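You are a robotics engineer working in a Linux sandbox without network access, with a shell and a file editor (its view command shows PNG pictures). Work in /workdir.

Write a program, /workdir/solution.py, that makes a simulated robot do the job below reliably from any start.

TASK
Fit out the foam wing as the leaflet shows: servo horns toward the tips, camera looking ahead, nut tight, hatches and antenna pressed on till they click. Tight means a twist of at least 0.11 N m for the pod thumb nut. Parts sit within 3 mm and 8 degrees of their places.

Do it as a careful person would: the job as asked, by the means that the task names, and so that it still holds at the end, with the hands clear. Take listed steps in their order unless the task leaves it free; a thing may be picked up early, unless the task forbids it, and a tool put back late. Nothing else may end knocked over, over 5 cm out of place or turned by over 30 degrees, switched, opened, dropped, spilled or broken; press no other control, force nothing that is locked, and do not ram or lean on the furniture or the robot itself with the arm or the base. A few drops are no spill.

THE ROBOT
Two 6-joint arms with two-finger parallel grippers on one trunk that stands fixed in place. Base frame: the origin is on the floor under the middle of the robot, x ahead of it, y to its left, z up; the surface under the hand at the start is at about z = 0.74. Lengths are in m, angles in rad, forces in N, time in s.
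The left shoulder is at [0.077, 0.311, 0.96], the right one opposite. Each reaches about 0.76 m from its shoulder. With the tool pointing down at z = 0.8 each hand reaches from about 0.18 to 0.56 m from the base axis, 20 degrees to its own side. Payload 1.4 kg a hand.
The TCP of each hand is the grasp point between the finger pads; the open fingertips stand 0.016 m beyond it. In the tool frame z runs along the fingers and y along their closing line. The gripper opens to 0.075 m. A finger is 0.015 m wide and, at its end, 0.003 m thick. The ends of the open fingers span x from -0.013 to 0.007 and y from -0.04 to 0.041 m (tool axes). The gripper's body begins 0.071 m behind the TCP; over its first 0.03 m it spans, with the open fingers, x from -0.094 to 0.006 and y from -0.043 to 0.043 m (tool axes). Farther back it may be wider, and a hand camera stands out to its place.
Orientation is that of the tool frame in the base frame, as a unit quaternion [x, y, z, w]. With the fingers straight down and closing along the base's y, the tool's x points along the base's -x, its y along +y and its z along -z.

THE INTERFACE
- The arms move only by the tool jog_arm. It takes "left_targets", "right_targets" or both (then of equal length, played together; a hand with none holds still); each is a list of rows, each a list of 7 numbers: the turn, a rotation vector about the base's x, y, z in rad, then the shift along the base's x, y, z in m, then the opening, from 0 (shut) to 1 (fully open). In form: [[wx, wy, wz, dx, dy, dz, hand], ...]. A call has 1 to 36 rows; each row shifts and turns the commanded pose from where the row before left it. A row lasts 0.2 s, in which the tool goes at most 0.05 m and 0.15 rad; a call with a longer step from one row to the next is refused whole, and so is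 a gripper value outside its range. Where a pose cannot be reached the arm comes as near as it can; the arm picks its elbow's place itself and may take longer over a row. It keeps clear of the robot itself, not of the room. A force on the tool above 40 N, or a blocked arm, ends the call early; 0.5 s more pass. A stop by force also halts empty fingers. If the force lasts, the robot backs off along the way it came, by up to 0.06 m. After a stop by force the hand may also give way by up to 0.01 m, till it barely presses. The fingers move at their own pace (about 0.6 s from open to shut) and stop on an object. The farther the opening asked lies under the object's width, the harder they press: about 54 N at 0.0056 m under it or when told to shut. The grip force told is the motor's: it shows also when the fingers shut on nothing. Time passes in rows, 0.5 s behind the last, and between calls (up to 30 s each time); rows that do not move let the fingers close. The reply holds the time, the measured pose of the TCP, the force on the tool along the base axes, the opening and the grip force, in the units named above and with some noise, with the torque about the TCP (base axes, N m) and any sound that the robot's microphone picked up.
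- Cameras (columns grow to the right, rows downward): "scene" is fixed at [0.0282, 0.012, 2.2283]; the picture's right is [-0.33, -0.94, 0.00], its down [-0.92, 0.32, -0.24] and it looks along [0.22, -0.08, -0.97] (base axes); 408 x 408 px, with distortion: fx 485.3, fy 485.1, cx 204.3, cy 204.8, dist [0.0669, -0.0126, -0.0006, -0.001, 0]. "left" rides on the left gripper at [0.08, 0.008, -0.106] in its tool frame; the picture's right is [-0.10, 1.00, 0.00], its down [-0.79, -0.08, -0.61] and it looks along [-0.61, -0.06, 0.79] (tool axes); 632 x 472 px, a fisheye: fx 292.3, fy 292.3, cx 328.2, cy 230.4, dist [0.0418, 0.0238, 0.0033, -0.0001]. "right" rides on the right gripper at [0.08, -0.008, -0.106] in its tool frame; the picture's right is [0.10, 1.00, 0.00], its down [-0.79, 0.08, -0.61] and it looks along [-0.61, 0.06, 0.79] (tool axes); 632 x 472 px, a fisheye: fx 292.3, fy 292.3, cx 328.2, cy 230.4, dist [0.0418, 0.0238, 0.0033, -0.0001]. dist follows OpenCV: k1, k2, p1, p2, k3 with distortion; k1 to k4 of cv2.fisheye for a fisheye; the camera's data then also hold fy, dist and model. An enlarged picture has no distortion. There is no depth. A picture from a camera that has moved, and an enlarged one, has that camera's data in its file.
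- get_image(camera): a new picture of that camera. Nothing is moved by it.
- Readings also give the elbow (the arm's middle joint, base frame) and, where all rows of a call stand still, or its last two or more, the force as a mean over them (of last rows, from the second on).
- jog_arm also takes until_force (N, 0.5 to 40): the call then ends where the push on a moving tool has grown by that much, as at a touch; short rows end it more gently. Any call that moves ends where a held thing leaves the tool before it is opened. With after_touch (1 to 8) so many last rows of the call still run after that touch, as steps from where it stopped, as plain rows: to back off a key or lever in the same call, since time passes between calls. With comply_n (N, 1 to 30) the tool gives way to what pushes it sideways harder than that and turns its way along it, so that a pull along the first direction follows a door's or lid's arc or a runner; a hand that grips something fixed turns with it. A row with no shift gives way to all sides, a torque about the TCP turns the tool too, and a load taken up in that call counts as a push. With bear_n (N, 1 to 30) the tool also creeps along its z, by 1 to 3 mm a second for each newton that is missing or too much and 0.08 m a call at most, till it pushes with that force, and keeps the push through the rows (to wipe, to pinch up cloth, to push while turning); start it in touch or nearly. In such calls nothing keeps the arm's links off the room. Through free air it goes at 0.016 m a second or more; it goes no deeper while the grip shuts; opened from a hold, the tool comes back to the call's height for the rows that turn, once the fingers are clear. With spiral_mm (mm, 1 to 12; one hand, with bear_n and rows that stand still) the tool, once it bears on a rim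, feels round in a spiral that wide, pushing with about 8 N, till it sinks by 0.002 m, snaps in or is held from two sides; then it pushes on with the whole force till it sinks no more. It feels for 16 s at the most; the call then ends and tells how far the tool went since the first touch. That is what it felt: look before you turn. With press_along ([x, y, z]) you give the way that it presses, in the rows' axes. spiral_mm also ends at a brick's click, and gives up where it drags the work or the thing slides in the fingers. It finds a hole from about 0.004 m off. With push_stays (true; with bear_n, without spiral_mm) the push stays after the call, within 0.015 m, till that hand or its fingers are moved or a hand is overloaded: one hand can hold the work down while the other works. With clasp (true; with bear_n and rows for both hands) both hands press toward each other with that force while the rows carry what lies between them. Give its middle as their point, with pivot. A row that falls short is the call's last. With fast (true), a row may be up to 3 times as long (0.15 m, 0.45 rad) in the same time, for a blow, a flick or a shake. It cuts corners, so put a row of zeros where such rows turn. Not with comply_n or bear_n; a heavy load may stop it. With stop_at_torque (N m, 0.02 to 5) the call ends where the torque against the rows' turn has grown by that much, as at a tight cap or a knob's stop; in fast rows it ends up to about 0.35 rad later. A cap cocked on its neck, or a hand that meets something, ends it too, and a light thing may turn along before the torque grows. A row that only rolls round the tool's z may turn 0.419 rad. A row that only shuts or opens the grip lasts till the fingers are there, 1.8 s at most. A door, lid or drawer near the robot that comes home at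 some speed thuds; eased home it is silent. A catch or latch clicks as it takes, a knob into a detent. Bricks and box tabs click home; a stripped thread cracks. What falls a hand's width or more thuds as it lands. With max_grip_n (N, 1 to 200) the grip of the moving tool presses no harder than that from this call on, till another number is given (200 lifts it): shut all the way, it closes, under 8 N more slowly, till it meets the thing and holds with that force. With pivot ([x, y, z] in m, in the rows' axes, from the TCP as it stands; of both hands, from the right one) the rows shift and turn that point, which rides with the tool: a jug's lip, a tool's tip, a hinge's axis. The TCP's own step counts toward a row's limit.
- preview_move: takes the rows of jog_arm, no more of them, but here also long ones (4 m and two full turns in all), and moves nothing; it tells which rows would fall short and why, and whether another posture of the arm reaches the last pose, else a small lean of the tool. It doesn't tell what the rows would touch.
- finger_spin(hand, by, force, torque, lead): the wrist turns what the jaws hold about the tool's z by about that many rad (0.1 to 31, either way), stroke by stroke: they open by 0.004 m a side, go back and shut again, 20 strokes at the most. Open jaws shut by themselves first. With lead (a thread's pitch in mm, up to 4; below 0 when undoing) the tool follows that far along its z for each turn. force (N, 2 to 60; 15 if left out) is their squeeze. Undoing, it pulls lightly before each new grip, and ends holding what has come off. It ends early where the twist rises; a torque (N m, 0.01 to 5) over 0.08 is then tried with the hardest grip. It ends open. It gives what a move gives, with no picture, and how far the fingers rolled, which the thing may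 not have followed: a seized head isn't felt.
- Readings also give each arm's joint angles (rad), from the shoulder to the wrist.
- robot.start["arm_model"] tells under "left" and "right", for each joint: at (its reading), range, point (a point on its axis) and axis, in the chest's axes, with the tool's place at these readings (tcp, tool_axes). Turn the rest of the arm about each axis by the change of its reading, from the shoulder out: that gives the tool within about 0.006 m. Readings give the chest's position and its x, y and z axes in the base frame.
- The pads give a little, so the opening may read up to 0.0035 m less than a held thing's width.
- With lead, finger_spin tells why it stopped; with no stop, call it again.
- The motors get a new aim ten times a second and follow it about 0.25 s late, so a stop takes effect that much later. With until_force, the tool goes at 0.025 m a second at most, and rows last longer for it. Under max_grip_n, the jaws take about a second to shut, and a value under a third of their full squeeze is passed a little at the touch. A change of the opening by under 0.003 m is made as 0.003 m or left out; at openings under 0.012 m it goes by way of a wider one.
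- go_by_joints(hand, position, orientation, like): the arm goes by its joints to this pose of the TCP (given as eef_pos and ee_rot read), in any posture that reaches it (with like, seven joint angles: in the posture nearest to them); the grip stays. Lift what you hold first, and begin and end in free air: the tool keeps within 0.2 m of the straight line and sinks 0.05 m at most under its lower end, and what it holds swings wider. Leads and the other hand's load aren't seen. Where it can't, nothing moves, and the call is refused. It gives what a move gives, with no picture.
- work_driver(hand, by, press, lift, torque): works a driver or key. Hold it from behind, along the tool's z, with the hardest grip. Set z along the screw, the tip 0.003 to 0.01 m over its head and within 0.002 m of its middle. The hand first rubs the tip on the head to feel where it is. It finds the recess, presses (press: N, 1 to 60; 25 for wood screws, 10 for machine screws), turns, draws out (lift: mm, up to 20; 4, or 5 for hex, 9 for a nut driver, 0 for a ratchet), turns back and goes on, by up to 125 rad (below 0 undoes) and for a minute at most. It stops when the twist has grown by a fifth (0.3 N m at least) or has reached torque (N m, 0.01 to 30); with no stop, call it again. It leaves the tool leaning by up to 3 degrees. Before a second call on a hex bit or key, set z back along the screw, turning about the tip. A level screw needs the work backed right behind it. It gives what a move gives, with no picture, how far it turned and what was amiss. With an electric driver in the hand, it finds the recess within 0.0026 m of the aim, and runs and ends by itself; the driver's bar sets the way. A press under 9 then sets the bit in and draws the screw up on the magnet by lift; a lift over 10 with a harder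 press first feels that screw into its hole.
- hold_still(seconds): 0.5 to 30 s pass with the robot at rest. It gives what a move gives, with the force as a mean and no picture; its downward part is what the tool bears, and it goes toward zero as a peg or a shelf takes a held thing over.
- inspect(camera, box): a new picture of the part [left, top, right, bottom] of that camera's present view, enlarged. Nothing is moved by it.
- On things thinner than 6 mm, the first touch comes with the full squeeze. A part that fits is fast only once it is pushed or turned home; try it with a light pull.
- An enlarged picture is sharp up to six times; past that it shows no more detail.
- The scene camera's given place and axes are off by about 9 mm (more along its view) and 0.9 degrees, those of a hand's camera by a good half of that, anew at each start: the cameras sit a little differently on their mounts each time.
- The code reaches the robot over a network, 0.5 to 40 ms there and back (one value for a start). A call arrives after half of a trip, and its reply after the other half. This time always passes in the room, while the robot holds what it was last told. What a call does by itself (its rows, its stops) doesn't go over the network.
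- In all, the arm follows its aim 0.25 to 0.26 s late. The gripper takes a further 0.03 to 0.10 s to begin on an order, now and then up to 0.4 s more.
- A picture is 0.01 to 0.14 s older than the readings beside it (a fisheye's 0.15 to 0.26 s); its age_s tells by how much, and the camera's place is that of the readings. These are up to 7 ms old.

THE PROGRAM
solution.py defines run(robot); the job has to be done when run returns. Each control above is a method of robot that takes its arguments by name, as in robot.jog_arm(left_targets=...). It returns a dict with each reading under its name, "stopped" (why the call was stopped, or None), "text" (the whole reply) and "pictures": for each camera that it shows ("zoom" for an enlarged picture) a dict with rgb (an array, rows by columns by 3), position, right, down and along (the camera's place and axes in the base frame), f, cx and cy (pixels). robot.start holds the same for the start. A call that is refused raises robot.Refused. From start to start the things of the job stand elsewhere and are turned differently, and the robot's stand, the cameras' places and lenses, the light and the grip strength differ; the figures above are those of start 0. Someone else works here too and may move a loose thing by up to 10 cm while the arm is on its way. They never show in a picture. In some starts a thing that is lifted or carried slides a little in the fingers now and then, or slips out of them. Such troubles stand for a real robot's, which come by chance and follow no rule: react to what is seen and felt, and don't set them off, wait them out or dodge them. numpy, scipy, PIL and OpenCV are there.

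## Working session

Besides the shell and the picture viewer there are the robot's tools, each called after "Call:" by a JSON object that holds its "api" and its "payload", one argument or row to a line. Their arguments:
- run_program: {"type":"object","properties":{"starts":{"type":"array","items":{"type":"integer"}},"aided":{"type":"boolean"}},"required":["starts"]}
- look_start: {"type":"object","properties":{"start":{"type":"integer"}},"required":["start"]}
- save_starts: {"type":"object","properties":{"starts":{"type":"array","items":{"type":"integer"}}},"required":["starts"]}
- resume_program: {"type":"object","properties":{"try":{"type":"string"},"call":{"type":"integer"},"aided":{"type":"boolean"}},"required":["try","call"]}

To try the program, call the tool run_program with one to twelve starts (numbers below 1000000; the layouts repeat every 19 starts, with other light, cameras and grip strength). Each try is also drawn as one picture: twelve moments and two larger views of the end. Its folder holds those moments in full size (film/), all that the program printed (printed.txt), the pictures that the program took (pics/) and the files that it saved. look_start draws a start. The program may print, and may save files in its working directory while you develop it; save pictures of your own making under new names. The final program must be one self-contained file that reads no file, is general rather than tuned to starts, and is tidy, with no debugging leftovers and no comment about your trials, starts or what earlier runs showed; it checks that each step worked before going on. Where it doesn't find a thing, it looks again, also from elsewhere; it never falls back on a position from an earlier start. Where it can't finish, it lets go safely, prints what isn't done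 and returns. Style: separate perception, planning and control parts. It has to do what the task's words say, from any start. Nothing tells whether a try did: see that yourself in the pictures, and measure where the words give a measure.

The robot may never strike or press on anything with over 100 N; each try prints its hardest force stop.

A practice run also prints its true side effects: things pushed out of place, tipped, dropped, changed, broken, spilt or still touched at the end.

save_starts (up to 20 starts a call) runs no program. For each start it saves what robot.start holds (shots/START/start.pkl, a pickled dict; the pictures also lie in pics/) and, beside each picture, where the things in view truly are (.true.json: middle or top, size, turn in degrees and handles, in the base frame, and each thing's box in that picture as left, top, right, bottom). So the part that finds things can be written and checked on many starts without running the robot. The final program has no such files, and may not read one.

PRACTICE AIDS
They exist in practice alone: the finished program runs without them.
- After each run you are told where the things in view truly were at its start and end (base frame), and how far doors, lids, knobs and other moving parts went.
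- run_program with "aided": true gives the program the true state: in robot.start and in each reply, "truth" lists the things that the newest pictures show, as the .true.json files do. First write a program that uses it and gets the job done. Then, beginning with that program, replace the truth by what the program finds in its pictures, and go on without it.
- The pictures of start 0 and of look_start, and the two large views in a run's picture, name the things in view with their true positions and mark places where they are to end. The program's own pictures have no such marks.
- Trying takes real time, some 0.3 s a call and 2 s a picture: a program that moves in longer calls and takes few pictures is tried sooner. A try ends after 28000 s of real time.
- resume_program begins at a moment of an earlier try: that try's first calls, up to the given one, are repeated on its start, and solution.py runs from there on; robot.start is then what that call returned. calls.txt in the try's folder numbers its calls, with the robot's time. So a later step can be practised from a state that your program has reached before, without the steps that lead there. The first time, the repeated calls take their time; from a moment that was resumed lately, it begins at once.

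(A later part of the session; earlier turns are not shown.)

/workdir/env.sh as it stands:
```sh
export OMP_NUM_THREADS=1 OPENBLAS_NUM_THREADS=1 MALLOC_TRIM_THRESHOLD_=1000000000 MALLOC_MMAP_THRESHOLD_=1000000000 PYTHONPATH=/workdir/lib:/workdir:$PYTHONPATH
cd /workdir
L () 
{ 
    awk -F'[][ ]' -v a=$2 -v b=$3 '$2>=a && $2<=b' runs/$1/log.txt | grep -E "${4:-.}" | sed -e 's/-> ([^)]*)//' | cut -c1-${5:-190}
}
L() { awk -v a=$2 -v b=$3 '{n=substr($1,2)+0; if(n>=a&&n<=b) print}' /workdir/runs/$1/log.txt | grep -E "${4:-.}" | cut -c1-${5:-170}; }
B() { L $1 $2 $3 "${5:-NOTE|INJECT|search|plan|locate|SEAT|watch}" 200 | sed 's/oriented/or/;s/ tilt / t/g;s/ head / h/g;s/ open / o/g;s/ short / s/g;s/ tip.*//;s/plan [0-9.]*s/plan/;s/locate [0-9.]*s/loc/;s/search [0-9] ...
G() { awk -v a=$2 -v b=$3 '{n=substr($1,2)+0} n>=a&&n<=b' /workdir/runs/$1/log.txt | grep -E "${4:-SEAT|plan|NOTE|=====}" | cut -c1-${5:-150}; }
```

```bash
cd /workdir; sed -n 292,425p src/k_job.py
```

```text
    def steer(self, arm, part, seat, aim, lean=(0, 0, 0), rows=2):
        """Moves a held part toward a point (x, y, z) off its seat, leaning by a rotation vector."""
        at = self.misfit(arm, part, seat)
        righting = (lean - at[3:]) * (np.abs(lean - at[3:]) * part.kind.shape.extent > 0.25) * (1, 1, part.kind.turns < 8)
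        foot = apply(self.scene.wing @ shift(*at[:3]) @ seat.frame, (0, 0, 0))
        goal = leaned(foot, self.scene.wing, np.r_[aim - at[:3], righting]) @ arm.tool
        arm.move(goal, stride=max(gap(goal, arm.tool)[0] / (rows - 0.1), 0.1))
        return self.misfit(arm, part, seat)

    def sink(self, arm, part, seat, aim, lean=(0, 0, 0), stride=4):
        """Lowers a held part in short steps, until it is at a point or rests lightly on something."""
        at, lag, free = self.misfit(arm, part, seat), 0, min(arm.force[2], 1)
        while at[2] > aim[2] + 0.5 and lag < 7 and arm.force[2] - free < LIGHT_TOUCH:
            height = max(aim[2] - 1, at[2] - stride)
            at = self.steer(arm, part, seat, np.r_[aim[:2], height], lean)
            lag += at[2] - height
        return at

    def line_up(self, arm, part, seat, aims, lean):
        """Brings a held part to the mouth of its seat."""
        for number, aim in enumerate(aims):
            self.steer(arm, part, seat, aim, lean, 3 if number else 4)
            if number == 0 or number == 1 and seat.fit not in ("pocket", "slot"):
                self.look_at_load(arm, part)

    def feel_for(self, arm, part, seat, aim, lean, across):
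        """Lowers a held part to a point in its seat.  Where it lands on the rim, it is drawn to and
        fro there; tells whether it has sunk in."""
        at = self.sink(arm, part, seat, aim, lean, 3)
        side = -1 if at[:2] @ across > 0 else 1
        for offset in side * np.array([2, 3, 0, -2.5, -4, 0, 4]):
            if at[2] < aim[2] + 2.2:
                break
            bearing = np.clip(1.5 - arm.force[2], -1, 1.5)
            at = self.steer(arm, part, seat, np.r_[aim[:2] + offset * across, at[2] - bearing], lean, 4)
        return at[2] < aim[2] + 2.2

    def push_to_walls(self, arm, part, seat, way, height, lean):
        """Pushes a part that has dipped into its seat against the walls that the signs in `way` name."""
        at = self.misfit(arm, part, seat)
        for _ in range(3):
            aside = np.where(way, way * np.maximum(at[:2] * way, 2), at[:2])
            at = self.steer(arm, part, seat, np.r_[aside, height], lean, 4)
            if np.all(at[:2] * way >= 0.6 * np.abs(way)):
                break
        return at[:2] + 0.5 * way

    def lower_in(self, arm, part, seat, aside, short, lean=(0, 0, 0)):
        """Lowers a held part from the mouth of its seat as far as the fingers can follow; tells whether it is caught."""
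        depth, limit = max(short - 3, 0), max(seat.caught - 1.5, short - 0.5)
        at = self.steer(arm, part, seat, np.r_[aside, max(seat.rim - 3, depth - 1)], lean, 4)
        at = self.sink(arm, part, seat, np.r_[at[:2], depth], lean, 6)
        if at[2] > depth + 1 and seat.fit in ("pocket", "slot"):
            at = self.steer(arm, part, seat, np.r_[at[:2] - np.clip(aside, -1, 1), at[2] - 2], lean)
        if seat.fit == "pocket" and limit + 1 > at[2] > max(depth, limit - 3.5):
            self.rig.calibration.loosen("wing", 1.8, 0.5)
            self.look_at_load(arm, part)
            return not self.scene.wing_seen or np.abs(self.misfit(arm, part, seat)[:2]).max() < 2.5
        return at[2] < limit

    def slot_in(self, arm, part, seat, corner, lean, short):
        """Dips a held part into its slot and lowers it along the slot's end; tells whether it is caught.
        The spar, which the fingers cannot follow far, is let go with its end still dipped."""
        along, across = slot_axes(seat)
        height = seat.rim - (1 if part.name == "fin" else 4)
        if not self.feel_for(arm, part, seat, np.r_[-4 * corner * along, height], lean, across):
            return False
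        aside = self.push_to_walls(arm, part, seat, corner * along, height, lean)
        return self.lower_in(arm, part, seat, aside, short, lean * (part.name == "spar"))

    def snap_on(self, arm, part, seat, feeling):
        """Presses a held part home, if need be after feeling for its clips; tells whether it went on."""
        if seat.fit == "clips":
            self.steer(arm, part, seat, np.r_[0, 0, seat.rim - 2], rows=3)
        elif not self.feel_for(arm, part, seat, np.r_[0, 0, seat.rim - 4.5], np.zeros(3), unit((inv(self.scene.wing) @ arm.tool)[:2, 0])):
            return False
        part.clicked = feeling and arm.feel_in(SNAP_FORCES[0]) or arm.press_down(SNAP_FORCES[0])
        self.rig.calibration.loosen("wing", 2, 0.6)
        if part.clicked:
            return True
        self.look_at_load(arm, part)
        at = self.misfit(arm, part, seat)
        return at[2] < seat.caught - 1.5 and np.linalg.norm(at[:2]) < 2

    def screw_on(self, arm, part, seat):
        """Sets the nut on the stud and gives it a first turn; tells whether it has stayed on."""
        self.steer(arm, part, seat, np.r_[0, 0, seat.caught - 1], rows=3)
        arm.move(*arm.rolls(1)[:36], bear_n=3)
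        self.rig.calibration.loosen("wing", 4, 3)
        self.look_at_load(arm, part)
        at = self.misfit(arm, part, seat)
        return np.linalg.norm(at[:2]) < 5 and -2 < at[2] < seat.rim - 0.3

    def hover(self, arm, part, seat):
        """Brings a held part over its seat and measures where it is."""
        hold = self.hold_for(part, seat)
        goal = shift(0, 0, seat.rim + 22 - hold.short) @ hold.tool
        arm.travel(arm.rolls(-1, goal)[:18][-1] if seat.fit == "thread" else goal)
        view = self.look_at_load(arm, part)
        return self.scene.wing_seen or self.scene.find_anew(view, "wing")

    def enter(self, arm, part, seat, hold, corner, feeling):
        """One attempt to bring a held part from over its seat into it; tells whether it is caught."""
        lean, aims = way_in(seat, corner)
        self.line_up(arm, part, seat, aims, lean)
        if seat.fit == "thread":
            return self.screw_on(arm, part, seat)
        if seat.clicks and arm.tool[2, 2] < -math.cos(UPRIGHT):
            return self.snap_on(arm, part, seat, feeling and seat.fit == "clips")
        if seat.fit == "slot":
            return self.slot_in(arm, part, seat, corner, lean, hold.short)
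        aside = self.push_to_walls(arm, part, seat, corner, aims[-1][2] - 0.5, lean) if seat.fit == "pocket" else np.zeros(2)
        return self.lower_in(arm, part, seat, aside, hold.short)

    def insert(self, part, seat):
        """Brings a held part into its seat until it is caught there, and lets it go."""
        arm = self.arms[part.bearer]
        for attempt, corner in enumerate(np.array([(1, 1), (-1, -1), (1, 1), (1, -1), (-1, 1)])):
            seen = self.hover(arm, part, seat)
            if not seen:
                self.find_wing()
                self.hover(arm, part, seat)
            if not seen or part.in_doubt or part.kind.slender or attempt == 2:
                self.watch_from_side(arm, part)
            hold = self.hold_for(part, seat)
            caught = self.enter(arm, part, seat, hold, self.planner.corner_for(hold, seat, corner), attempt > 1)
            self.rig.calibration.loosen("wing", 1.8, 0.5)
            if caught:
                self.let_go(arm, part, hold)
                part.bearer, part.frame, part.seat = "wing", seat.frame @ hold.symmetry, seat
                return
            self.draw_out(arm, part, seat, hold)
        raise Trouble(f"the {part.name} does not go in")
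```

```bash
cd /workdir; source env.sh; type G L | head -30; G 037_start214 670 700 . 200 | head -90
```

```text
G is a function
G () 
{ 
    awk -v a=$2 -v b=$3 '{n=substr($1,2)+0} n>=a&&n<=b' /workdir/runs/$1/log.txt | grep -E "${4:-SEAT|plan|NOTE|=====}" | cut -c1-${5:-150}
}
L is a function
L () 
{ 
    awk -v a=$2 -v b=$3 '{n=substr($1,2)+0; if(n>=a&&n<=b) print}' /workdir/runs/$1/log.txt | grep -E "${4:-.}" | cut -c1-${5:-170}
}
[670 916s] look R wing (-4.6 -0.6 -5.3 | -0.8 0.3 0.2)
[670 916s] locate 0.1s fin True 0.48 (-2.5 1.1 2.8 | -0.0 -0.0 -1.4) up 1.00 oriented True
[671 918s] R 2r (19.7 1.5 -31.4) -> (428.7 157.8 819.9) F (1.0 1.5 -0.5) w21.3    
[672 919s] R 2r (0.4 -0.9 -10.5) -> (430.0 157.2 809.4) F (0.7 1.8 -0.2) w21.3    
[673 920s] R 2r (-0.9 -0.3 -6.0) -> (429.7 157.1 803.9) F (0.0 1.3 0.7) w21.3    
[674 921s] R 1r (0.0 0.0 0.0) -> (429.6 157.6 801.0) F (-1.3 -1.2 0.6) w3.0    
[675 922s] R 4r (-0.0 -0.1 45.0) -> (428.2 155.6 839.5) F (0.1 -0.1 0.1) w3.0    
[676 926s] R 15r (58.6 -464.4 2.2) -> (485.3 -311.0 847.3) F (-0.7 0.7 -0.1) w3.0  rel (2.7 0.4 46.9 | 0.1 -0.5 -0.3)  
[678 926s] look R wing (2.4 0.3 5.2 | 0.8 0.1 -0.3) load 0.73 (-0.0 0.3 -0.0 | -0.4 0.0 -0.5) rel (5.0 1.7 52.1 | 0.9 -0.4 -0.1) TRUE (89.5 -202.6 97.0) yaw -1 tilt 1 z [57, 136]
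[678 926s] ===== over right fin real 2169s cpu 158s mem 256
[679 932s] L 19r (192.7 -657.1 -116.4) -> (454.3 -161.3 851.0) F (1.4 -1.0 -0.6) w74.9    
[681 932s] look L wing (-0.6 1.5 -1.5 | -0.2 0.0 -0.2)
[681 932s] watch True (-1.3 0.0 -2.1 | -0.0 -0.4 -0.0)
[682 937s] L 19r (-191.7 656.4 113.1) -> (266.5 504.4 957.2) F (0.9 -0.2 0.8) w74.9    
[683 938s] R 4r (-1.3 -0.1 -25.9) -> (484.6 -312.1 826.8) F (-0.4 -0.5 -0.1) w3.0  rel (-5.2 0.8 30.7 | 0.5 6.8 -0.0)  
[685 938s] look R wing (-0.0 0.2 -0.0 | 0.1 0.0 0.1) load 0.80 (-0.5 -0.2 0.2 | 0.3 0.4 0.1) rel (-5.1 0.7 31.0 | 0.4 7.2 -0.2) TRUE (84.5 -202.5 72.0) yaw -1 tilt 7 z [28, 115]
[686 940s] R 3r (1.1 -0.3 -6.6) -> (486.9 -312.4 821.5) F (-0.6 0.1 -0.3) w3.0  rel (-2.8 -0.4 25.8 | -0.2 7.2 -0.3)  
[687 941s] R 2r (-1.2 0.5 -3.0) -> (485.3 -312.2 818.0) F (-0.2 -0.2 0.8) w3.0  rel (-4.5 -0.4 22.3 | -0.5 7.5 -0.1)  
[688 942s] R 2r (0.1 0.0 -2.9) -> (486.1 -312.4 815.6) F (-0.7 0.1 -0.5) w3.2  rel (-3.2 -0.4 19.7 | -0.2 6.9 -0.1)  
[689 943s] R 2r (-0.8 0.4 -3.0) -> (486.5 -312.2 815.3) F (-0.8 -0.1 2.0) w2.9  rel (-2.7 -0.2 19.4 | -0.2 6.8 -0.1)  
[690 944s] R 2r (-1.3 0.2 -2.9) -> (486.7 -312.1 815.1) F (-1.6 -0.4 5.0) w2.9  rel (-2.3 -0.1 19.1 | -0.2 6.5 -0.1)  
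[691 945s] R 4r (4.7 0.0 -1.7) -> (490.8 -311.7 815.2) F (-1.4 -0.3 4.1) w2.9  rel (1.8 0.4 19.2 | -0.1 6.5 -0.0)  
[692 946s] R 4r (-5.4 -0.0 -2.2) -> (489.3 -312.0 815.1) F (-1.8 0.6 6.2) w2.9  rel (7.0 -0.1 17.2 | -0.2 -0.6 0.2)  heard: pop
[693 947s] R 2r (-0.4 -0.4 -2.1) -> (489.8 -311.8 815.1) F (-2.4 -0.2 6.5) w2.9  rel (7.5 0.2 17.2 | -0.1 -0.6 0.1)  
[694 948s] R 3r (-0.0 0.0 32.7) -> (481.6 -311.9 831.9) F (1.5 0.0 -0.5) w2.9  rel (-3.0 0.2 34.6 | -0.1 1.8 0.1)  
[695 949s] R 2r (8.3 0.1 15.6) -> (489.8 -311.8 847.6) F (0.2 0.3 -0.2) w2.9  rel (7.3 0.2 49.9 | -0.1 -0.3 0.2)  
[697 949s] look R wing (-5.1 -0.6 -0.2 | -0.1 -0.0 -1.2) load 0.74 (-0.2 -0.5 -0.1 | -0.3 0.7 0.5) rel (1.7 -0.1 50.0 | 0.4 0.3 -1.0) TRUE (92.0 -202.3 79.0) yaw -1 tilt 17 z [31, 128]
[698 951s] R 1r (-1.9 0.7 -9.5) -> (491.3 -310.9 843.4) F (0.1 0.1 0.0) w2.9  rel (4.1 0.4 45.8 | 0.3 -0.6 -0.1)  
[700 951s] look R wing (0.5 0.4 0.2 | 0.0 0.0 -0.0) load 0.67 (-0.0 0.0 -0.1 | -0.1 0.4 -0.1) rel (4.1 0.8 46.1 | 0.3 -0.2 0.0) TRUE (94.0 -201.3 76.0) yaw 0 tilt 16 z [28, 124]
[700 951s] ===== over right fin real 2237s cpu 160s mem 256
```

```bash
cd /workdir; source env.sh; ls runs/037_start214 | head; cat t40.py | head -40; python3 t40.py 037 | cut -c1-220 | head -30
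```

```text
an
calls.txt
cp
film
film.png
log.txt
obs
pics
printed.txt
solution.py
import re,glob,sys
for f in sorted(glob.glob(f'runs/{sys.argv[1]}_start*/log.txt')):
    L=open(f).read().split('\n'); seat=''; last={}; heard={}; tq=[]; nut=None
    for l in L:
        if '=====' in l and 'over' not in l and 'nut 'not in l.replace('thumb nut ',''): seat=l.split('=====')[1].split(' real')[0].strip()
        m=re.search(r'SEAT (.*) (True|False) out (\S+) .*?(TRUE \((\S+) (\S+) (\S+)\) yaw (\S+) tilt (\S+)|$)',l)
        if m and m[4]: last[m[1]]=m
        if m and 'nut' in m[1]: nut=m[3]
        if 'heard' in l: heard.setdefault(seat,[]).append(re.search(r'heard:? (\w+)',l)[1])
        if 'stop_at_torque' in l and 'torque' in l.split('}')[-1]: tq.append(re.search(r'Tz (\S+)',l)[1])
    print(f[5:17],' '.join(f"{k[:4]}({last[k][5]},{last[k][6]},{last[k][7]},{last[k][8]},{last[k][9]})".replace('.0,',',') for k in ('battery','autopilot','radio receiver','motor driver') if k in last),'|',{k[:6]:''.join(x[0] for x in v) for k,v in heard.items()},nut,tq)
037_start212 batt(-61,-1.1,24,-180,0) auto(47,1,27,0,0) radi(-7,-1,26,0,0) moto(76,0,26,0,0) | {'tail h': 's', 'nose h': 's', 'antenn': 's'} 0.5 ['0.05', '-0.03']
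037_start213  | {} None []
037_start214 batt(-61,0.1,24,0,0) auto(48,0.4,27,179,0) radi(-8,1.2,26,0,0) moto(75,-0.5,26,-1,0) | {'batter': 't', 'tail h': 's', 'nose h': 's', 'antenn': 's', 'right ': 'p'} 0.4 ['-0.03', '-0.06']
037_start215 batt(-61,0.1,24,0,0) auto(48,1.2,27,0,0) radi(-7,0.2,26,0,0) moto(75,0,26,-179,0) | {'tail h': 's', 'nose h': 's', 'antenn': 's'} 0.4 ['-0.01', '-0.09']
037_start216 batt(-61,-0.1,24,1,0) auto(47,0.8,27,0,0) radi(-7,0.8,26,-180,0) moto(75,-0.7,26,0,0) | {'tail h': 's', 'nose h': 's', 'antenn': 's'} 0.5 ['-0.02', '0.03']
037_start217 batt(-60,0,24,1,0) auto(48,0.2,27,-1,0) radi(-7,0,26,-180,0) moto(75,-0.7,26,0,0) | {'tail h': 's', 'nose h': 's', 'antenn': 's'} 0.5 ['-0.03', '-0.04']
037_start218 batt(-61,0.1,24,0,0) auto(47,-0.6,27,-1,0) radi(-7,0.2,26,0,0) moto(74,0.7,26,0,0) | {'tail h': 's', 'nose h': 's', 'antenn': 's'} 0.4 ['0.01', '0.01']
037_start219 batt(-61,-1,24,0,0) auto(47,0.2,27,179,0) radi(-7,0,26,1,0) moto(75.1,0.5,26,-1,0) | {'tail h': 's', 'nose h': 's', 'antenn': 's'} 0.5 ['0.00', '-0.02']
037_start220 batt(-61,-0.9,24,1,0) auto(47,0.4,27,-1,0) radi(-7,0.3,26,-180,0) moto(76.1,0.4,26,0,0) | {'tail h': 's', 'nose h': 's', 'antenn': 's'} 0.4 ['0.01', '0.00']
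037_start221 batt(-62,-0.1,24,0,0) auto(47,0,27,-1,0) radi(-8,0,26,-180,0) moto(75,1,26,0,0) | {'tail h': 's', 'nose h': 's', 'antenn': 's'} 0.5 ['0.00', '0.01']
037_start222 batt(-61.1,0.7,24,1,0) auto(47,-0.4,27,-180,0) radi(-6,0.7,26,-180,0) moto(75.1,-0.2,26,-180,0) | {'tail h': 's', 'nose h': 's', 'antenn': 's'} 0.5 ['-0.03', '0.03']
037_start223 batt(-61,-1.1,24,1,0) auto(48,1,27,0,0) radi(-8,0,26,0,0) moto(75,1,26,0,0) | {'tail h': 's', 'nose h': 's', 'antenn': 's'} 0.4 ['-0.04', '0.01']
```

```bash
cd /workdir; source env.sh; G 037_start214 700 740 . 220 | head -60; grep -n "pop" runs/*/log.txt | cut -c1-220 | head
```

```text
[700 951s] look R wing (0.5 0.4 0.2 | 0.0 0.0 -0.0) load 0.67 (-0.0 0.0 -0.1 | -0.1 0.4 -0.1) rel (4.1 0.8 46.1 | 0.3 -0.2 0.0) TRUE (94.0 -201.3 76.0) yaw 0 tilt 16 z [28, 124]
[700 951s] ===== over right fin real 2237s cpu 160s mem 256
[701 956s] L 19r (197.1 -657.5 -117.8) -> (456.9 -162.5 844.9) F (2.2 -1.0 0.7) w74.9    
[703 956s] look L wing (-0.5 -0.2 -0.0 | -0.1 -0.0 -0.0)
[703 956s] watch True (7.5 0.0 15.6 | 0.0 16.3 0.0)
[704 962s] L 19r (-194.7 659.0 117.8) -> (265.3 505.2 956.3) F (0.0 -0.5 -0.9) w74.9    
[705 963s] R 4r (-18.9 -1.0 -5.9) -> (470.6 -311.6 834.6) F (-0.1 -0.5 0.6) w2.9  rel (2.6 -0.6 26.6 | -0.3 -6.7 -0.1)  
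[707 963s] look R wing (0.7 -0.2 -0.7 | -0.1 -0.0 0.0) load 0.83 (-0.5 0.5 -0.1 | -0.4 0.5 -0.4) rel (2.9 -0.6 26.4 | -0.6 -6.2 0.5) TRUE (84.0 -202.0 68.0) yaw 0 tilt 6 z [26, 111]
[708 965s] R 4r (0.2 -0.0 -2.1) -> (471.4 -310.3 833.2) F (-0.8 -0.3 1.1) w2.9  rel (3.9 1.6 25.7 | 0.1 -7.0 -0.0)  
[709 966s] R 2r (0.1 -1.7 -3.0) -> (471.1 -312.1 829.6) F (0.1 0.0 -0.1) w2.9  rel (3.4 -0.1 22.1 | 0.1 -6.8 -0.0)  
[710 967s] R 2r (0.6 0.2 -3.0) -> (471.1 -312.1 827.0) F (-0.1 0.5 0.1) w2.9  rel (3.2 -0.1 19.4 | 0.1 -6.7 -0.1)  
[711 968s] R 2r (0.4 0.1 -3.1) -> (472.0 -312.0 824.2) F (0.6 -0.6 0.7) w2.9  rel (4.8 -0.1 16.8 | 0.1 -7.2 -0.0)  
[712 970s] R 4r (-6.8 -0.2 0.7) -> (465.3 -311.6 824.0) F (-0.2 0.3 1.0) w2.9  rel (-1.9 0.5 16.6 | 0.0 -7.2 -0.2)  
[713 971s] R 4r (7.4 0.2 -0.1) -> (472.7 -311.7 822.8) F (-0.2 0.2 0.7) w2.9  rel (-2.2 0.4 14.8 | 0.3 -0.4 0.1)  
[714 972s] R 2r (0.4 0.0 -6.0) -> (472.9 -311.6 818.5) F (-1.0 0.0 0.3) w2.9  rel (-2.4 0.5 10.5 | 0.3 -0.0 0.1)  
[715 973s] R 2r (0.2 -0.1 -6.1) -> (473.0 -311.7 812.3) F (-0.6 0.1 0.9) w2.9  rel (-2.5 0.3 4.3 | 0.2 0.2 0.2)  
[716 974s] R 2r (0.2 0.1 -5.3) -> (473.9 -311.7 808.3) F (-1.2 -0.5 0.6) w2.9  rel (-1.4 0.2 0.3 | 0.1 -0.0 0.1)  
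[717 975s] R 1r (0.0 0.0 0.0) -> (474.3 -312.2 807.8) F (-1.1 -0.4 -0.1) w29.8    
[718 976s] R 4r (0.0 -0.1 45.5) -> (473.4 -312.2 851.2) F (0.0 -0.2 -1.6) w29.8    
[719 980s] R 14r (-18.6 38.6 -26.5) -> (461.7 -274.2 824.8) F (0.1 0.4 0.3) w75.0    
[721 980s] look R wing (0.4 -0.6 0.8 | 0.1 -0.2 -0.2)
[721 980s] SEAT right fin True out -0.6 0.68 (0.1 -0.8 -1.0 | -3.0 0.5 -0.4) TRUE (85.0 -201.0 42.0) yaw 0 tilt 3 z [3, 81]
[721 980s] ===== left fin real 2293s cpu 164s mem 262
[721 980s] plan 0.1s left fin left fin 1.3 left tilt 15 head -0 open 13 short 0.0 > left tilt 15 head 1 open 12 short 0.0 tip (18.9 0.0 61.4) w 4.0
[722 983s] R 8r (-193.0 -231.2 134.6) -> (262.7 -505.3 958.8) F (-0.3 0.9 0.4) w75.0    
[723 986s] L 11r (244.8 -343.8 -83.4) -> (511.5 154.0 878.9) F (-0.8 0.1 -1.1) w21.1    
[725 986s] look L wing (-1.0 -3.1 4.2 | -0.4 0.5 0.1)
[725 986s] locate 0.1s fin True 0.69 (-1.6 1.0 0.6 | -0.0 -0.0 -0.1) up 1.00 oriented True
[726 988s] L 3r (3.3 3.7 -46.3) -> (515.1 153.9 837.6) F (0.7 -0.5 1.2) w21.1    
[727 989s] L 2r (-0.8 1.2 -10.8) -> (514.3 155.6 826.4) F (-1.3 0.5 0.0) w21.1    
[728 990s] L 2r (0.1 -0.5 -5.6) -> (515.0 155.3 820.6) F (0.0 -0.9 0.4) w21.1    
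[729 990s] L 1r (0.0 0.0 0.0) -> (514.9 155.7 820.4) F (-0.3 -0.2 0.4) w3.0    
[730 992s] L 4r (0.0 -0.0 45.0) -> (513.4 156.1 859.3) F (1.2 -0.2 -0.4) w3.0    
[731 993s] L 2r (-32.1 -62.7 0.9) -> (483.5 93.7 862.0) F (-0.8 0.9 -0.1) w3.0  rel (2.8 0.4 42.2 | -0.3 -0.2 -0.2)  
[733 993s] look L wing (-0.0 0.5 -0.3 | 0.0 0.0 -0.0) load 0.82 (-0.1 0.1 -0.1 | 0.2 -0.3 -0.3) rel (3.2 0.6 41.9 | -0.5 -0.4 -0.1) TRUE (89.1 202.1 85.0) yaw -1 tilt 1 z [46, 124]
[733 993s] ===== over left fin real 2315s cpu 165s mem 262
[734 998s] R 18r (216.2 461.3 -120.0) -> (479.1 -45.0 840.8) F (-1.0 -0.1 -0.3) w75.0    
[736 998s] look R wing (-1.0 -0.6 -2.4 | -0.3 -0.0 0.1)
[736 998s] watch True (0.2 -0.0 -0.2 | -0.0 0.2 -0.0)
[737 1003s] R 18r (-211.3 -461.0 122.1) -> (267.1 -506.2 956.1) F (0.9 -0.3 -0.3) w75.0    
[738 1005s] L 4r (3.3 -0.5 -13.6) -> (486.4 92.9 851.4) F (2.7 -1.6 -0.9) w3.0  rel (-3.0 -0.1 34.0 | 0.0 6.3 0.1)  
[740 1005s] look L wing (0.3 -0.5 -0.0 | 0.1 -0.1 0.0) load 0.80 (-0.1 -0.0 -0.1 | -0.0 -0.2 0.0) rel (-2.1 -0.4 33.9 | 0.1 5.9 0.2) TRUE (88.1 201.1 75.0) yaw 0 tilt 6 z [32, 118]
runs/026_start0/log.txt:442:[445 870s] R 14r (-110.7 141.8 -167.6) -> (298.6 -79.9 862.0) F (8.5 -12.3 32.4) w54.1    heard: pop
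runs/026_start6/log.txt:461:[461 884s] R 14r (-58.6 101.6 -161.5) -> (286.0 114.6 859.6) F (4.1 -1.3 21.6) w53.5    heard: pop
runs/027_start9/log.txt:253:[265 442s] L 3r (0.0 -0.0 -9.0) -> (274.0 -124.1 796.4) F (-0.7 1.3 1.5) w21.8  rel (2.9 -0.5 6.0 | -0.4 -0.4 0.1)  heard: pop
runs/037_start214/log.txt:697:[692 946s] R 4r (-5.4 -0.0 -2.2) -> (489.3 -312.0 815.1) F (-1.8 0.6 6.2) w2.9  rel (7.0 -0.1 17.2 | -0.2 -0.6 0.2)  heard: pop
```

```bash
cd /workdir; source env.sh; G 027_start9 225 275 . 220 | head -70; G 026_start0 438 447 . 220
```

```text
[225 378s] look R wing (0.8 -1.3 0.2 | -0.0 -0.0 -0.2)
[225 378s] SEAT camera True out 9.2 0.65 (1.0 -4.7 4.2 | -29.6 -1.2 0.4) TRUE (-127.0 2.5 35.0) yaw 1 tilt 32 z [18, 52]
[226 384s] R 13r (-20.4 -45.3 19.4) -> (260.7 -173.0 824.7) F (-0.1 0.6 0.5) w26.9    
[228 384s] look R wing (-0.1 -1.6 0.8 | -0.4 -0.4 -0.0)
[228 384s] SEAT camera True out 6.2 0.66 (0.3 -2.2 1.3 | -28.5 0.6 2.0) TRUE (-127.0 2.5 35.0) yaw 1 tilt 32 z [18, 52]
[229 389s] R 7r (12.2 59.1 -1.9) -> (273.2 -115.2 822.4) F (1.1 0.9 0.7) w0.0    
[231 389s] look R wing (-1.5 -0.4 -0.3 | 0.2 0.1 0.1)
[232 392s] R 4r (1.3 1.4 -15.9) -> (273.1 -112.6 807.0) F (-1.0 0.5 0.1) w0.0    
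[233 393s] R 2r (0.3 -1.3 -5.9) -> (273.7 -114.0 801.7) F (0.2 0.2 1.1) w0.0    
[234 394s] R 1r (-0.3 0.1 -4.6) -> (274.2 -113.0 798.7) F (-0.2 0.4 2.1) w0.0    
[235 396s] R 8r (0.0 0.0 0.0) -> (274.6 -111.6 796.0) F (-0.6 1.2 6.6) w0.0   {'bear_n': 6} 
[236 397s] R 4r (-0.1 -0.1 45.3) -> (271.3 -114.3 830.2) F (-0.3 -0.7 0.2) w0.0    
[237 398s] R 1r (0.0 0.0 0.0) -> (271.4 -115.2 830.5) F (0.1 -1.0 0.1) w44.8    
[239 398s] look R wing (0.3 0.8 -0.4 | -0.0 -0.0 -0.1)
[239 398s] SEAT camera True out 8.8 0.71 (1.2 -5.1 3.4 | -32.5 -1.2 -0.1) TRUE (-127.0 2.5 35.0) yaw 0 tilt 32 z [18, 52]
[240 404s] R 13r (9.2 -11.9 29.8) -> (281.2 -124.9 857.4) F (0.2 -0.3 -0.5) w44.8    
[242 404s] look R wing (0.1 2.2 0.5 | 0.2 0.0 0.1)
[242 404s] SEAT camera True out 9.1 0.74 (0.9 -5.7 3.9 | -31.5 -0.0 0.5) TRUE (-127.0 2.5 35.0) yaw 0 tilt 32 z [18, 52]
[242 404s] plan 5.0s camera camera 5.7 left tilt 32 head -177 open 29 short 0.0 > left tilt 0 head -178 open 27 short 0.0 tip (3.5 0.0 16.2) w 23.0
[243 414s] R 10r (-14.6 -392.9 99.3) -> (263.8 -506.3 961.0) F (-0.9 1.0 -0.2) w44.8    
[244 421s] L 31r (8.5 -594.5 -121.7) -> (276.8 -85.4 841.5) F (-0.1 -0.7 1.3) w29.0    
[246 421s] look L wing (3.2 -1.0 0.5 | 0.3 0.3 0.2)
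[246 421s] SEAT camera True out 9.2 0.66 (0.9 -5.1 4.1 | -30.8 -0.8 0.6) TRUE (-127.0 2.5 35.0) yaw 0 tilt 32 z [18, 52]
[247 425s] L 3r (-5.1 -19.3 -37.5) -> (272.1 -103.4 801.4) F (-0.6 -0.2 0.7) w29.0    
[248 426s] L 2r (2.0 -6.2 -5.3) -> (273.6 -108.9 795.0) F (-0.6 2.6 -1.0) w29.0    
[249 427s] L 2r (0.7 -3.8 -4.1) -> (274.2 -111.6 791.4) F (0.0 -0.3 -0.8) w29.0    
[250 427s] L 1r (0.1 -1.1 -0.5) -> (276.2 -113.5 792.0) F (0.4 0.0 -0.4) w29.0    
[251 428s] L 1r (-1.9 0.8 -1.1) -> (273.8 -114.0 790.6) F (0.2 -0.3 0.8) w29.0    
[252 429s] L 1r (0.5 1.3 0.3) -> (274.1 -113.1 790.3) F (-0.4 0.1 1.4) w29.0    
[253 430s] L 1r (0.0 0.0 0.0) -> (273.8 -113.2 790.1) F (-0.1 -0.2 0.7) w21.8    
[254 431s] L 4r (-0.1 0.2 45.1) -> (272.7 -111.2 830.9) F (0.6 -1.4 0.2) w21.8  rel (-0.2 -2.9 44.8 | -30.4 -0.7 0.3)  
[255 433s] L 4r (0.9 -12.9 -12.6) -> (273.6 -124.6 824.6) F (-0.5 2.6 -0.4) w21.8  rel (-0.3 -0.6 34.3 | -0.2 0.2 0.3)  
[257 433s] look L wing (0.9 -0.4 -0.4 | -0.2 0.0 0.2) load 0.70 (1.2 -0.2 0.3 | -0.6 -0.6 0.1) rel (1.5 -1.2 33.6 | -1.0 0.8 0.4) TRUE (-128.1 -1.5 67.0) yaw 1 tilt 2 z [53, 81]
[258 435s] L 4r (4.4 5.4 -17.8) -> (278.4 -119.4 803.2) F (-1.0 1.4 -0.6) w21.8  rel (-1.2 -2.4 14.7 | -12.3 14.2 0.7)  
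[260 435s] look L wing (-0.4 -0.3 -0.2 | -0.0 0.1 -0.0) load 0.76 (0.8 0.1 -0.2 | 0.1 -1.9 0.0) rel (-1.8 -2.7 14.8 | -12.2 16.2 0.4) TRUE (-128.1 0.5 48.0) yaw 2 tilt 19 z [30, 67]
[261 437s] L 3r (-1.3 0.6 -2.6) -> (276.7 -117.8 799.1) F (-0.7 -0.2 0.2) w21.8  rel (-2.1 -0.7 10.6 | -12.2 14.6 -0.1)  
[262 438s] L 3r (0.2 -1.3 -1.1) -> (276.7 -118.2 798.5) F (-1.3 -0.1 -0.7) w21.8  rel (-2.1 -1.1 10.0 | -12.2 14.6 -0.1)  
[263 440s] L 4r (4.1 3.3 -1.0) -> (279.4 -117.1 798.4) F (0.8 0.4 0.1) w21.8  rel (0.6 -0.2 9.9 | -12.4 14.4 -0.1)  
[264 441s] L 5r (-7.9 -6.3 -4.0) -> (273.7 -124.1 798.4) F (-0.3 1.0 0.7) w21.8  rel (2.6 -0.5 8.0 | -0.2 -0.2 0.1)  
[265 442s] L 3r (0.0 -0.0 -9.0) -> (274.0 -124.1 796.4) F (-0.7 1.3 1.5) w21.8  rel (2.9 -0.5 6.0 | -0.4 -0.4 0.1)  heard: pop
[266 443s] L 2r (-1.0 -1.1 -7.0) -> (273.7 -124.5 795.6) F (-0.9 1.3 2.4) w21.8  rel (2.7 -0.9 5.2 | -0.4 -0.6 0.2)  
[267 445s] L 1r (0.0 0.0 0.0) -> (273.0 -124.3 783.6) F (-0.1 0.1 0.8) w26.9    heard: snap
[268 446s] L 4r (-0.1 -0.2 45.1) -> (273.0 -124.3 821.2) F (-0.7 -0.3 -0.1) w26.9    
[270 446s] look L wing (-0.4 0.1 0.2 | 0.0 0.0 0.0)
[270 446s] SEAT camera True out -0.1 0.70 (0.3 0.5 -0.3 | -0.4 -0.8 -0.1) TRUE (-127.1 0.5 32.0) yaw 0 tilt 0 z [19, 46]
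[270 446s] ===== end real 954s cpu 172s mem 290
[271 454s] L 28r (-4.1 634.3 137.5) -> (265.1 505.1 963.4) F (1.3 0.8 0.9) w26.9    
[438 831s] look R NO WING (-0.0 0.0 15.2 | 0.1 0.2 0.0) load 0.72 (0.0 0.0 0.1 | 0.1 -0.1 0.1)  
[439 843s] R 13r (24.1 56.1 -14.1) -> (359.0 -76.1 955.9) F (-2.0 -1.0 -1.7) w53.1    
[441 843s] look R NO WING (-0.0 0.0 3.1 | 0.0 0.0 0.0) load 0.78 (0.1 -0.1 -0.7 | -0.1 0.6 -0.3)  
[442 857s] R 25r (38.5 -73.2 -0.1) -> (386.1 -154.0 954.2) F (-0.4 0.0 -1.6) w53.1    
[444 857s] look R NO WING (-0.0 0.0 0.4 | 0.0 0.0 0.0) load 0.71 (-0.2 -0.0 0.5 | 0.3 -0.2 0.1)  
[444 857s] NOTE tail hatch: the wing is not to be found
[445 870s] R 14r (-110.7 141.8 -167.6) -> (298.6 -79.9 862.0) F (8.5 -12.3 32.4) w54.1    heard: pop
[445 870s] NOTE tail hatch: the right arm did not arrive: it fell short
[446 872s] R 3r (-21.1 74.2 -74.6) -> (296.6 -94.9 871.4) F (0.3 -2.6 4.0) w54.1    stops so far: 1, the hardest at 52 N stopped in row 2 (right hand): the force on the tool passed its limit at 52 N (the readings are fro
[446 872s] NOTE tail hatch: the right arm did not arrive: stopped in row 2 (right hand): the force on the tool passed its limit at 52 N (the readings are from after the stop); the commanded pose is now the measured one
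[447 874s] R 3r (-19.6 89.0 -84.4) -> (288.4 -72.0 859.4) F (-0.4 -0.6 3.7) w53.8    stops so far: 2, the hardest at 52 N stopped in row 3 (right hand): the force on the tool passed its limit at 42 N (the readings are fr
[447 874s] NOTE tail hatch: the right arm did not arrive: stopped in row 3 (right hand): the force on the tool passed its limit at 42 N (the readings are from after the stop); the commanded pose is now the measured one
```

```bash
cd /workdir; source env.sh; G 037_start214 560 670 'heard|SEAT|=====|until_force|NOTE' 220 | head -40; grep -n "def check_seat" -A48 src/g_scene.py
```

```text
[560 761s] SEAT tail hatch True out -0.3 0.69 (0.4 0.0 -0.3 | 0.1 0.0 0.1) TRUE (59.1 1.0 35.0) yaw 1 tilt 0 z [27, 43]
[560 761s] ===== nose hatch real 1819s cpu 130s mem 255
[571 774s] ===== over nose hatch real 1840s cpu 132s mem 255
[580 784s] R 19r (0.0 0.0 -95.0) -> (339.8 -115.8 786.6) F (0.1 0.9 3.5) w53.0  rel (-1.6 -1.2 -0.2 | 0.1 0.8 -0.1) {'until_force': 27} heard: snap stopped in row 12 (right hand): the force on the tool changed by as much
[584 786s] SEAT nose hatch True out -0.0 0.85 (0.1 -0.0 -0.2 | -0.0 0.1 0.1) TRUE (-46.0 -0.3 37.0) yaw 1 tilt 0 z [27, 46]
[584 786s] ===== antenna real 1880s cpu 133s mem 255
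[619 848s] ===== over antenna real 1998s cpu 147s mem 256
[633 870s] R 19r (0.0 0.0 -95.0) -> (377.2 -186.1 813.6) F (-0.4 0.0 0.0) w16.1  rel (-1.8 0.4 2.6 | 0.6 0.9 0.4) {'until_force': 27} heard: snap stopped in row 11 (right hand): the force on the tool changed by as much a
[637 872s] SEAT antenna True out 1.1 0.54 (-0.0 -0.5 1.0 | -0.1 0.3 0.2) not in truth
[637 872s] ===== camera real 2058s cpu 151s mem 256
[666 906s] SEAT camera True out -1.0 0.76 (0.0 -0.3 -1.2 | -0.3 0.3 -0.3) TRUE (-128.0 1.3 32.0) yaw -1 tilt 0 z [19, 46]
[666 906s] ===== right fin real 2138s cpu 156s mem 256
360:    def check_seat(self, view, part):
361-        """Measures how a part lies at its seat; tells whether it is there."""
362-        kind, seat = part.kind, part.seat
363-        home = self.wing @ seat.frame @ nearest_symmetry(kind, seat.frame, part.frame)
364-        blockers, best, lead = self.blockers(home[:3, 3], 80, part) + [(WING_BODY, self.wing, -1.0)], None, 0.0
365-        for number, (guess, doubt) in enumerate(ways_to_sit(kind, seat, home, view.camera[:3, 3])):
366-            fit = view.fit(kind.shape, guess, doubt, (2.5, 1.5, 0.8), blockers)
367-            sunk = apply(inv(home) @ fit.frame, kind.centre)[2] < kind.centre[2] - 2.5
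368-            if fit.support > lead and fit.seen > 20 and (seat.fit == "thread" or not sunk):
369-                best, lead = fit, fit.support + (0.03 if number else 0.1)
370-            if lead > 0.9:
371-                break
372-        if best is None or best.support < 0.4 or colour_score(view, kind, best.frame) < 0.1:
373-            return False
374-        part.frame, part.score = inv(self.wing) @ best.frame, best.support
375-        return True
376-
377-    def raised_ends(self, view, seat):
378-        """Whether the spar stands out of its slot, as a view across the slot shows by the black on the foam
379-        beside it; for those of the sides (1 for the left, -1 for the right) on which this view tells."""
380-        ends, eye = {}, apply(inv(self.wing), view.camera[:3, 3]) - seat.frame[:3, 3]
381-        for side in (1, -1) if abs(eye[0]) > 0.45 * eye[2] else ():
382-            x, y = np.meshgrid(seat.frame[0, 3] + np.outer((1, -1), np.arange(5.4, 16, 2.4)).ravel(), side * np.arange(66, 106, 2.0))
383-            colours, shown = view.colours(apply(self.wing, np.stack([x, y, wing_top(x, y)], -1)))
384-            brightness, rows = colour_features(colours)[0], shown.all(1)
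385-            if rows.mean() >= 0.3:
386-                ends[side] = np.mean(brightness[rows].min(1) < np.percentile(brightness[rows], 75) - 0.95) > 0.5
387-        return ends
388-
389-    def search(self, view, parts, around):
390-        """Looks for parts in a view: in the trays' holders first, then wherever their colours show,
391-        beginning near the point `around`."""
392-        for name, frame in self.empty_holders():
393-            if part := min((part for part in parts if part.name == name), key=lambda part: part.score, default=None):
394-                score, found = settle_on_edges(view, part.kind, frame, self.blockers(frame[:3, 3], 200))
395-                if gap(found, frame)[0] < 6 and score + 0.15 > max(LIKELY, part.score):
396-                    self.take_in(view, part, score + 0.15, found)
397-        grid = table_grid(TABLE + 14, 2.0)
398-        features, shown = top_view(view, TABLE + 14, 2.0)
399-        shown &= table_outline((features, shown))
400-        favour = 1 / (1 + (np.linalg.norm(grid[..., :2] - around[:2], axis=-1) / 220) ** 4)
401-        for part in sorted(parts, key=lambda part: part.kind.colour in ("black", "white", "gold")):
402-            if part.score > SURE:
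403-                continue
404-            rest, spotted = self.views_for(view, part)
405-            top = features, shown & spotted.unblocked(apply(inv(view.camera), grid))
406-            for spot in colour_spots(top, 2.0, part.kind, favour, 4 if part.lost_at is None else 7):
407-                point, slack = np.r_[spot, TABLE + 14], max(9, 0.2 * part.kind.spot_size[2])
408-                score, frame = identify(rest, part.kind, point, self.ground(point, view.camera[:3, 3]), slack)
```

```bash
cd /workdir; source env.sh; cat runs/03[1-7]*/log.txt | grep -o "heard.\{0,28\}" | sed 's/ stopped.*//; s/ stops so.*//' | sort | uniq -c; grep -n "heard" lib/devrun.py; grep -n "rig.clicks\|\.clicks" src/*.py | cut -c1-170; grep -n "^Seat\|^class Seat" -A14 src/c_catalogue.py | head -40; grep -n "^SEATS" -A24 src/c_catalogue.py
```

```text
      1 heard: pop
     96 heard: snap
     32 heard: thud
      1 heard: thud 
      2 heard: thud, thud
src/j_arm.py:21:        self.robot, self.reply, self.clicks = robot, robot.start, 0
src/j_arm.py:37:        self.clicks += any("heard" in line and ("click" in line or "snap" in line) for line in reply["text"].splitlines())
src/j_arm.py:137:        clicks = self.rig.clicks
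src/j_arm.py:140:        return self.rig.clicks > clicks
src/j_arm.py:144:        clicks = self.rig.clicks
src/j_arm.py:147:        return self.rig.clicks > clicks
src/k_job.py:400:        if seat.clicks and arm.tool[2, 2] < -math.cos(UPRIGHT):
src/k_job.py:520:            if part.clicked or sits_well(part) and not seat.clicks:
src/k_job.py:524:            self.press(part, SNAP_FORCES[attempt + 1] if seat.clicks else 5)
325:class Seat:
326-    """A part's place in the wing.  Coming down, the part first touches at the height `rim` over its
327-    place; it may be let go anywhere below the height `caught`.  `rise` tells how much higher a
328-    pocket's rim is on its +x and its +y side than opposite.  `leans` limits, in degrees, how far the
329-    tool may lean toward its camera's side."""
330-    name: str
331-    kind: str
332-    frame: np.ndarray
333-    rim: float
334-    caught: float
335-    fit: str
336-    rise: tuple = (0, 0)
337-    leans: tuple = (-90, 90)
338-
339-    @property
354:SEATS = [
355-    Seat("spar", "spar", shift(20, 0, 10), DECK - 10, 13.5, "slot"),
356-    panel_pocket("left servo", "servo", 63, 122, 6, np.pi),
357-    panel_pocket("right servo", "servo", 63, -122, 6),
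358-    deck_pocket("battery", "battery", -61.1, 12),
359-    deck_pocket("autopilot", "autopilot", 46.9, 19),
360-    deck_pocket("radio receiver", "receiver", -7, 19),
361-    deck_pocket("motor driver", "motor driver", 75.1, 19),
362-    panel_pocket("video transmitter", "transmitter", -11, -72, 13),
363-    panel_pocket("satellite receiver", "satellite", -11, 72, 13),
364-    Seat("motor pod", "pod", shift(STUD_X, 0, DECK), 10, 3, "stud"),
365-    Seat("thumb nut", "nut", shift(STUD_X, 0, DECK + 3.5), 6.5, 4, "thread", leans=(10, 35)),
366-    Seat("tail hatch", "tail hatch", shift(59, 0, DECK), 5, 3.5, "clips"),
367-    Seat("nose hatch", "nose hatch", shift(-47, 0, DECK), 5, 3.5, "clips"),
368-    Seat("antenna", "antenna", shift(-11, -72, 27), 8, 5, "post", leans=(-8, 8)),
369-    deck_pocket("camera", "camera", -123.2, 19),
370-    Seat("right fin", "fin", shift(79.2, -202, 3.3), 18.5, 13.5, "slot"),
371-    Seat("left fin", "fin", shift(79.2, 202, 3.3), 18.5, 13.5, "slot"),
372-]
373-NUT_SEAT = next(seat for seat in SEATS if seat.fit == "thread")
```

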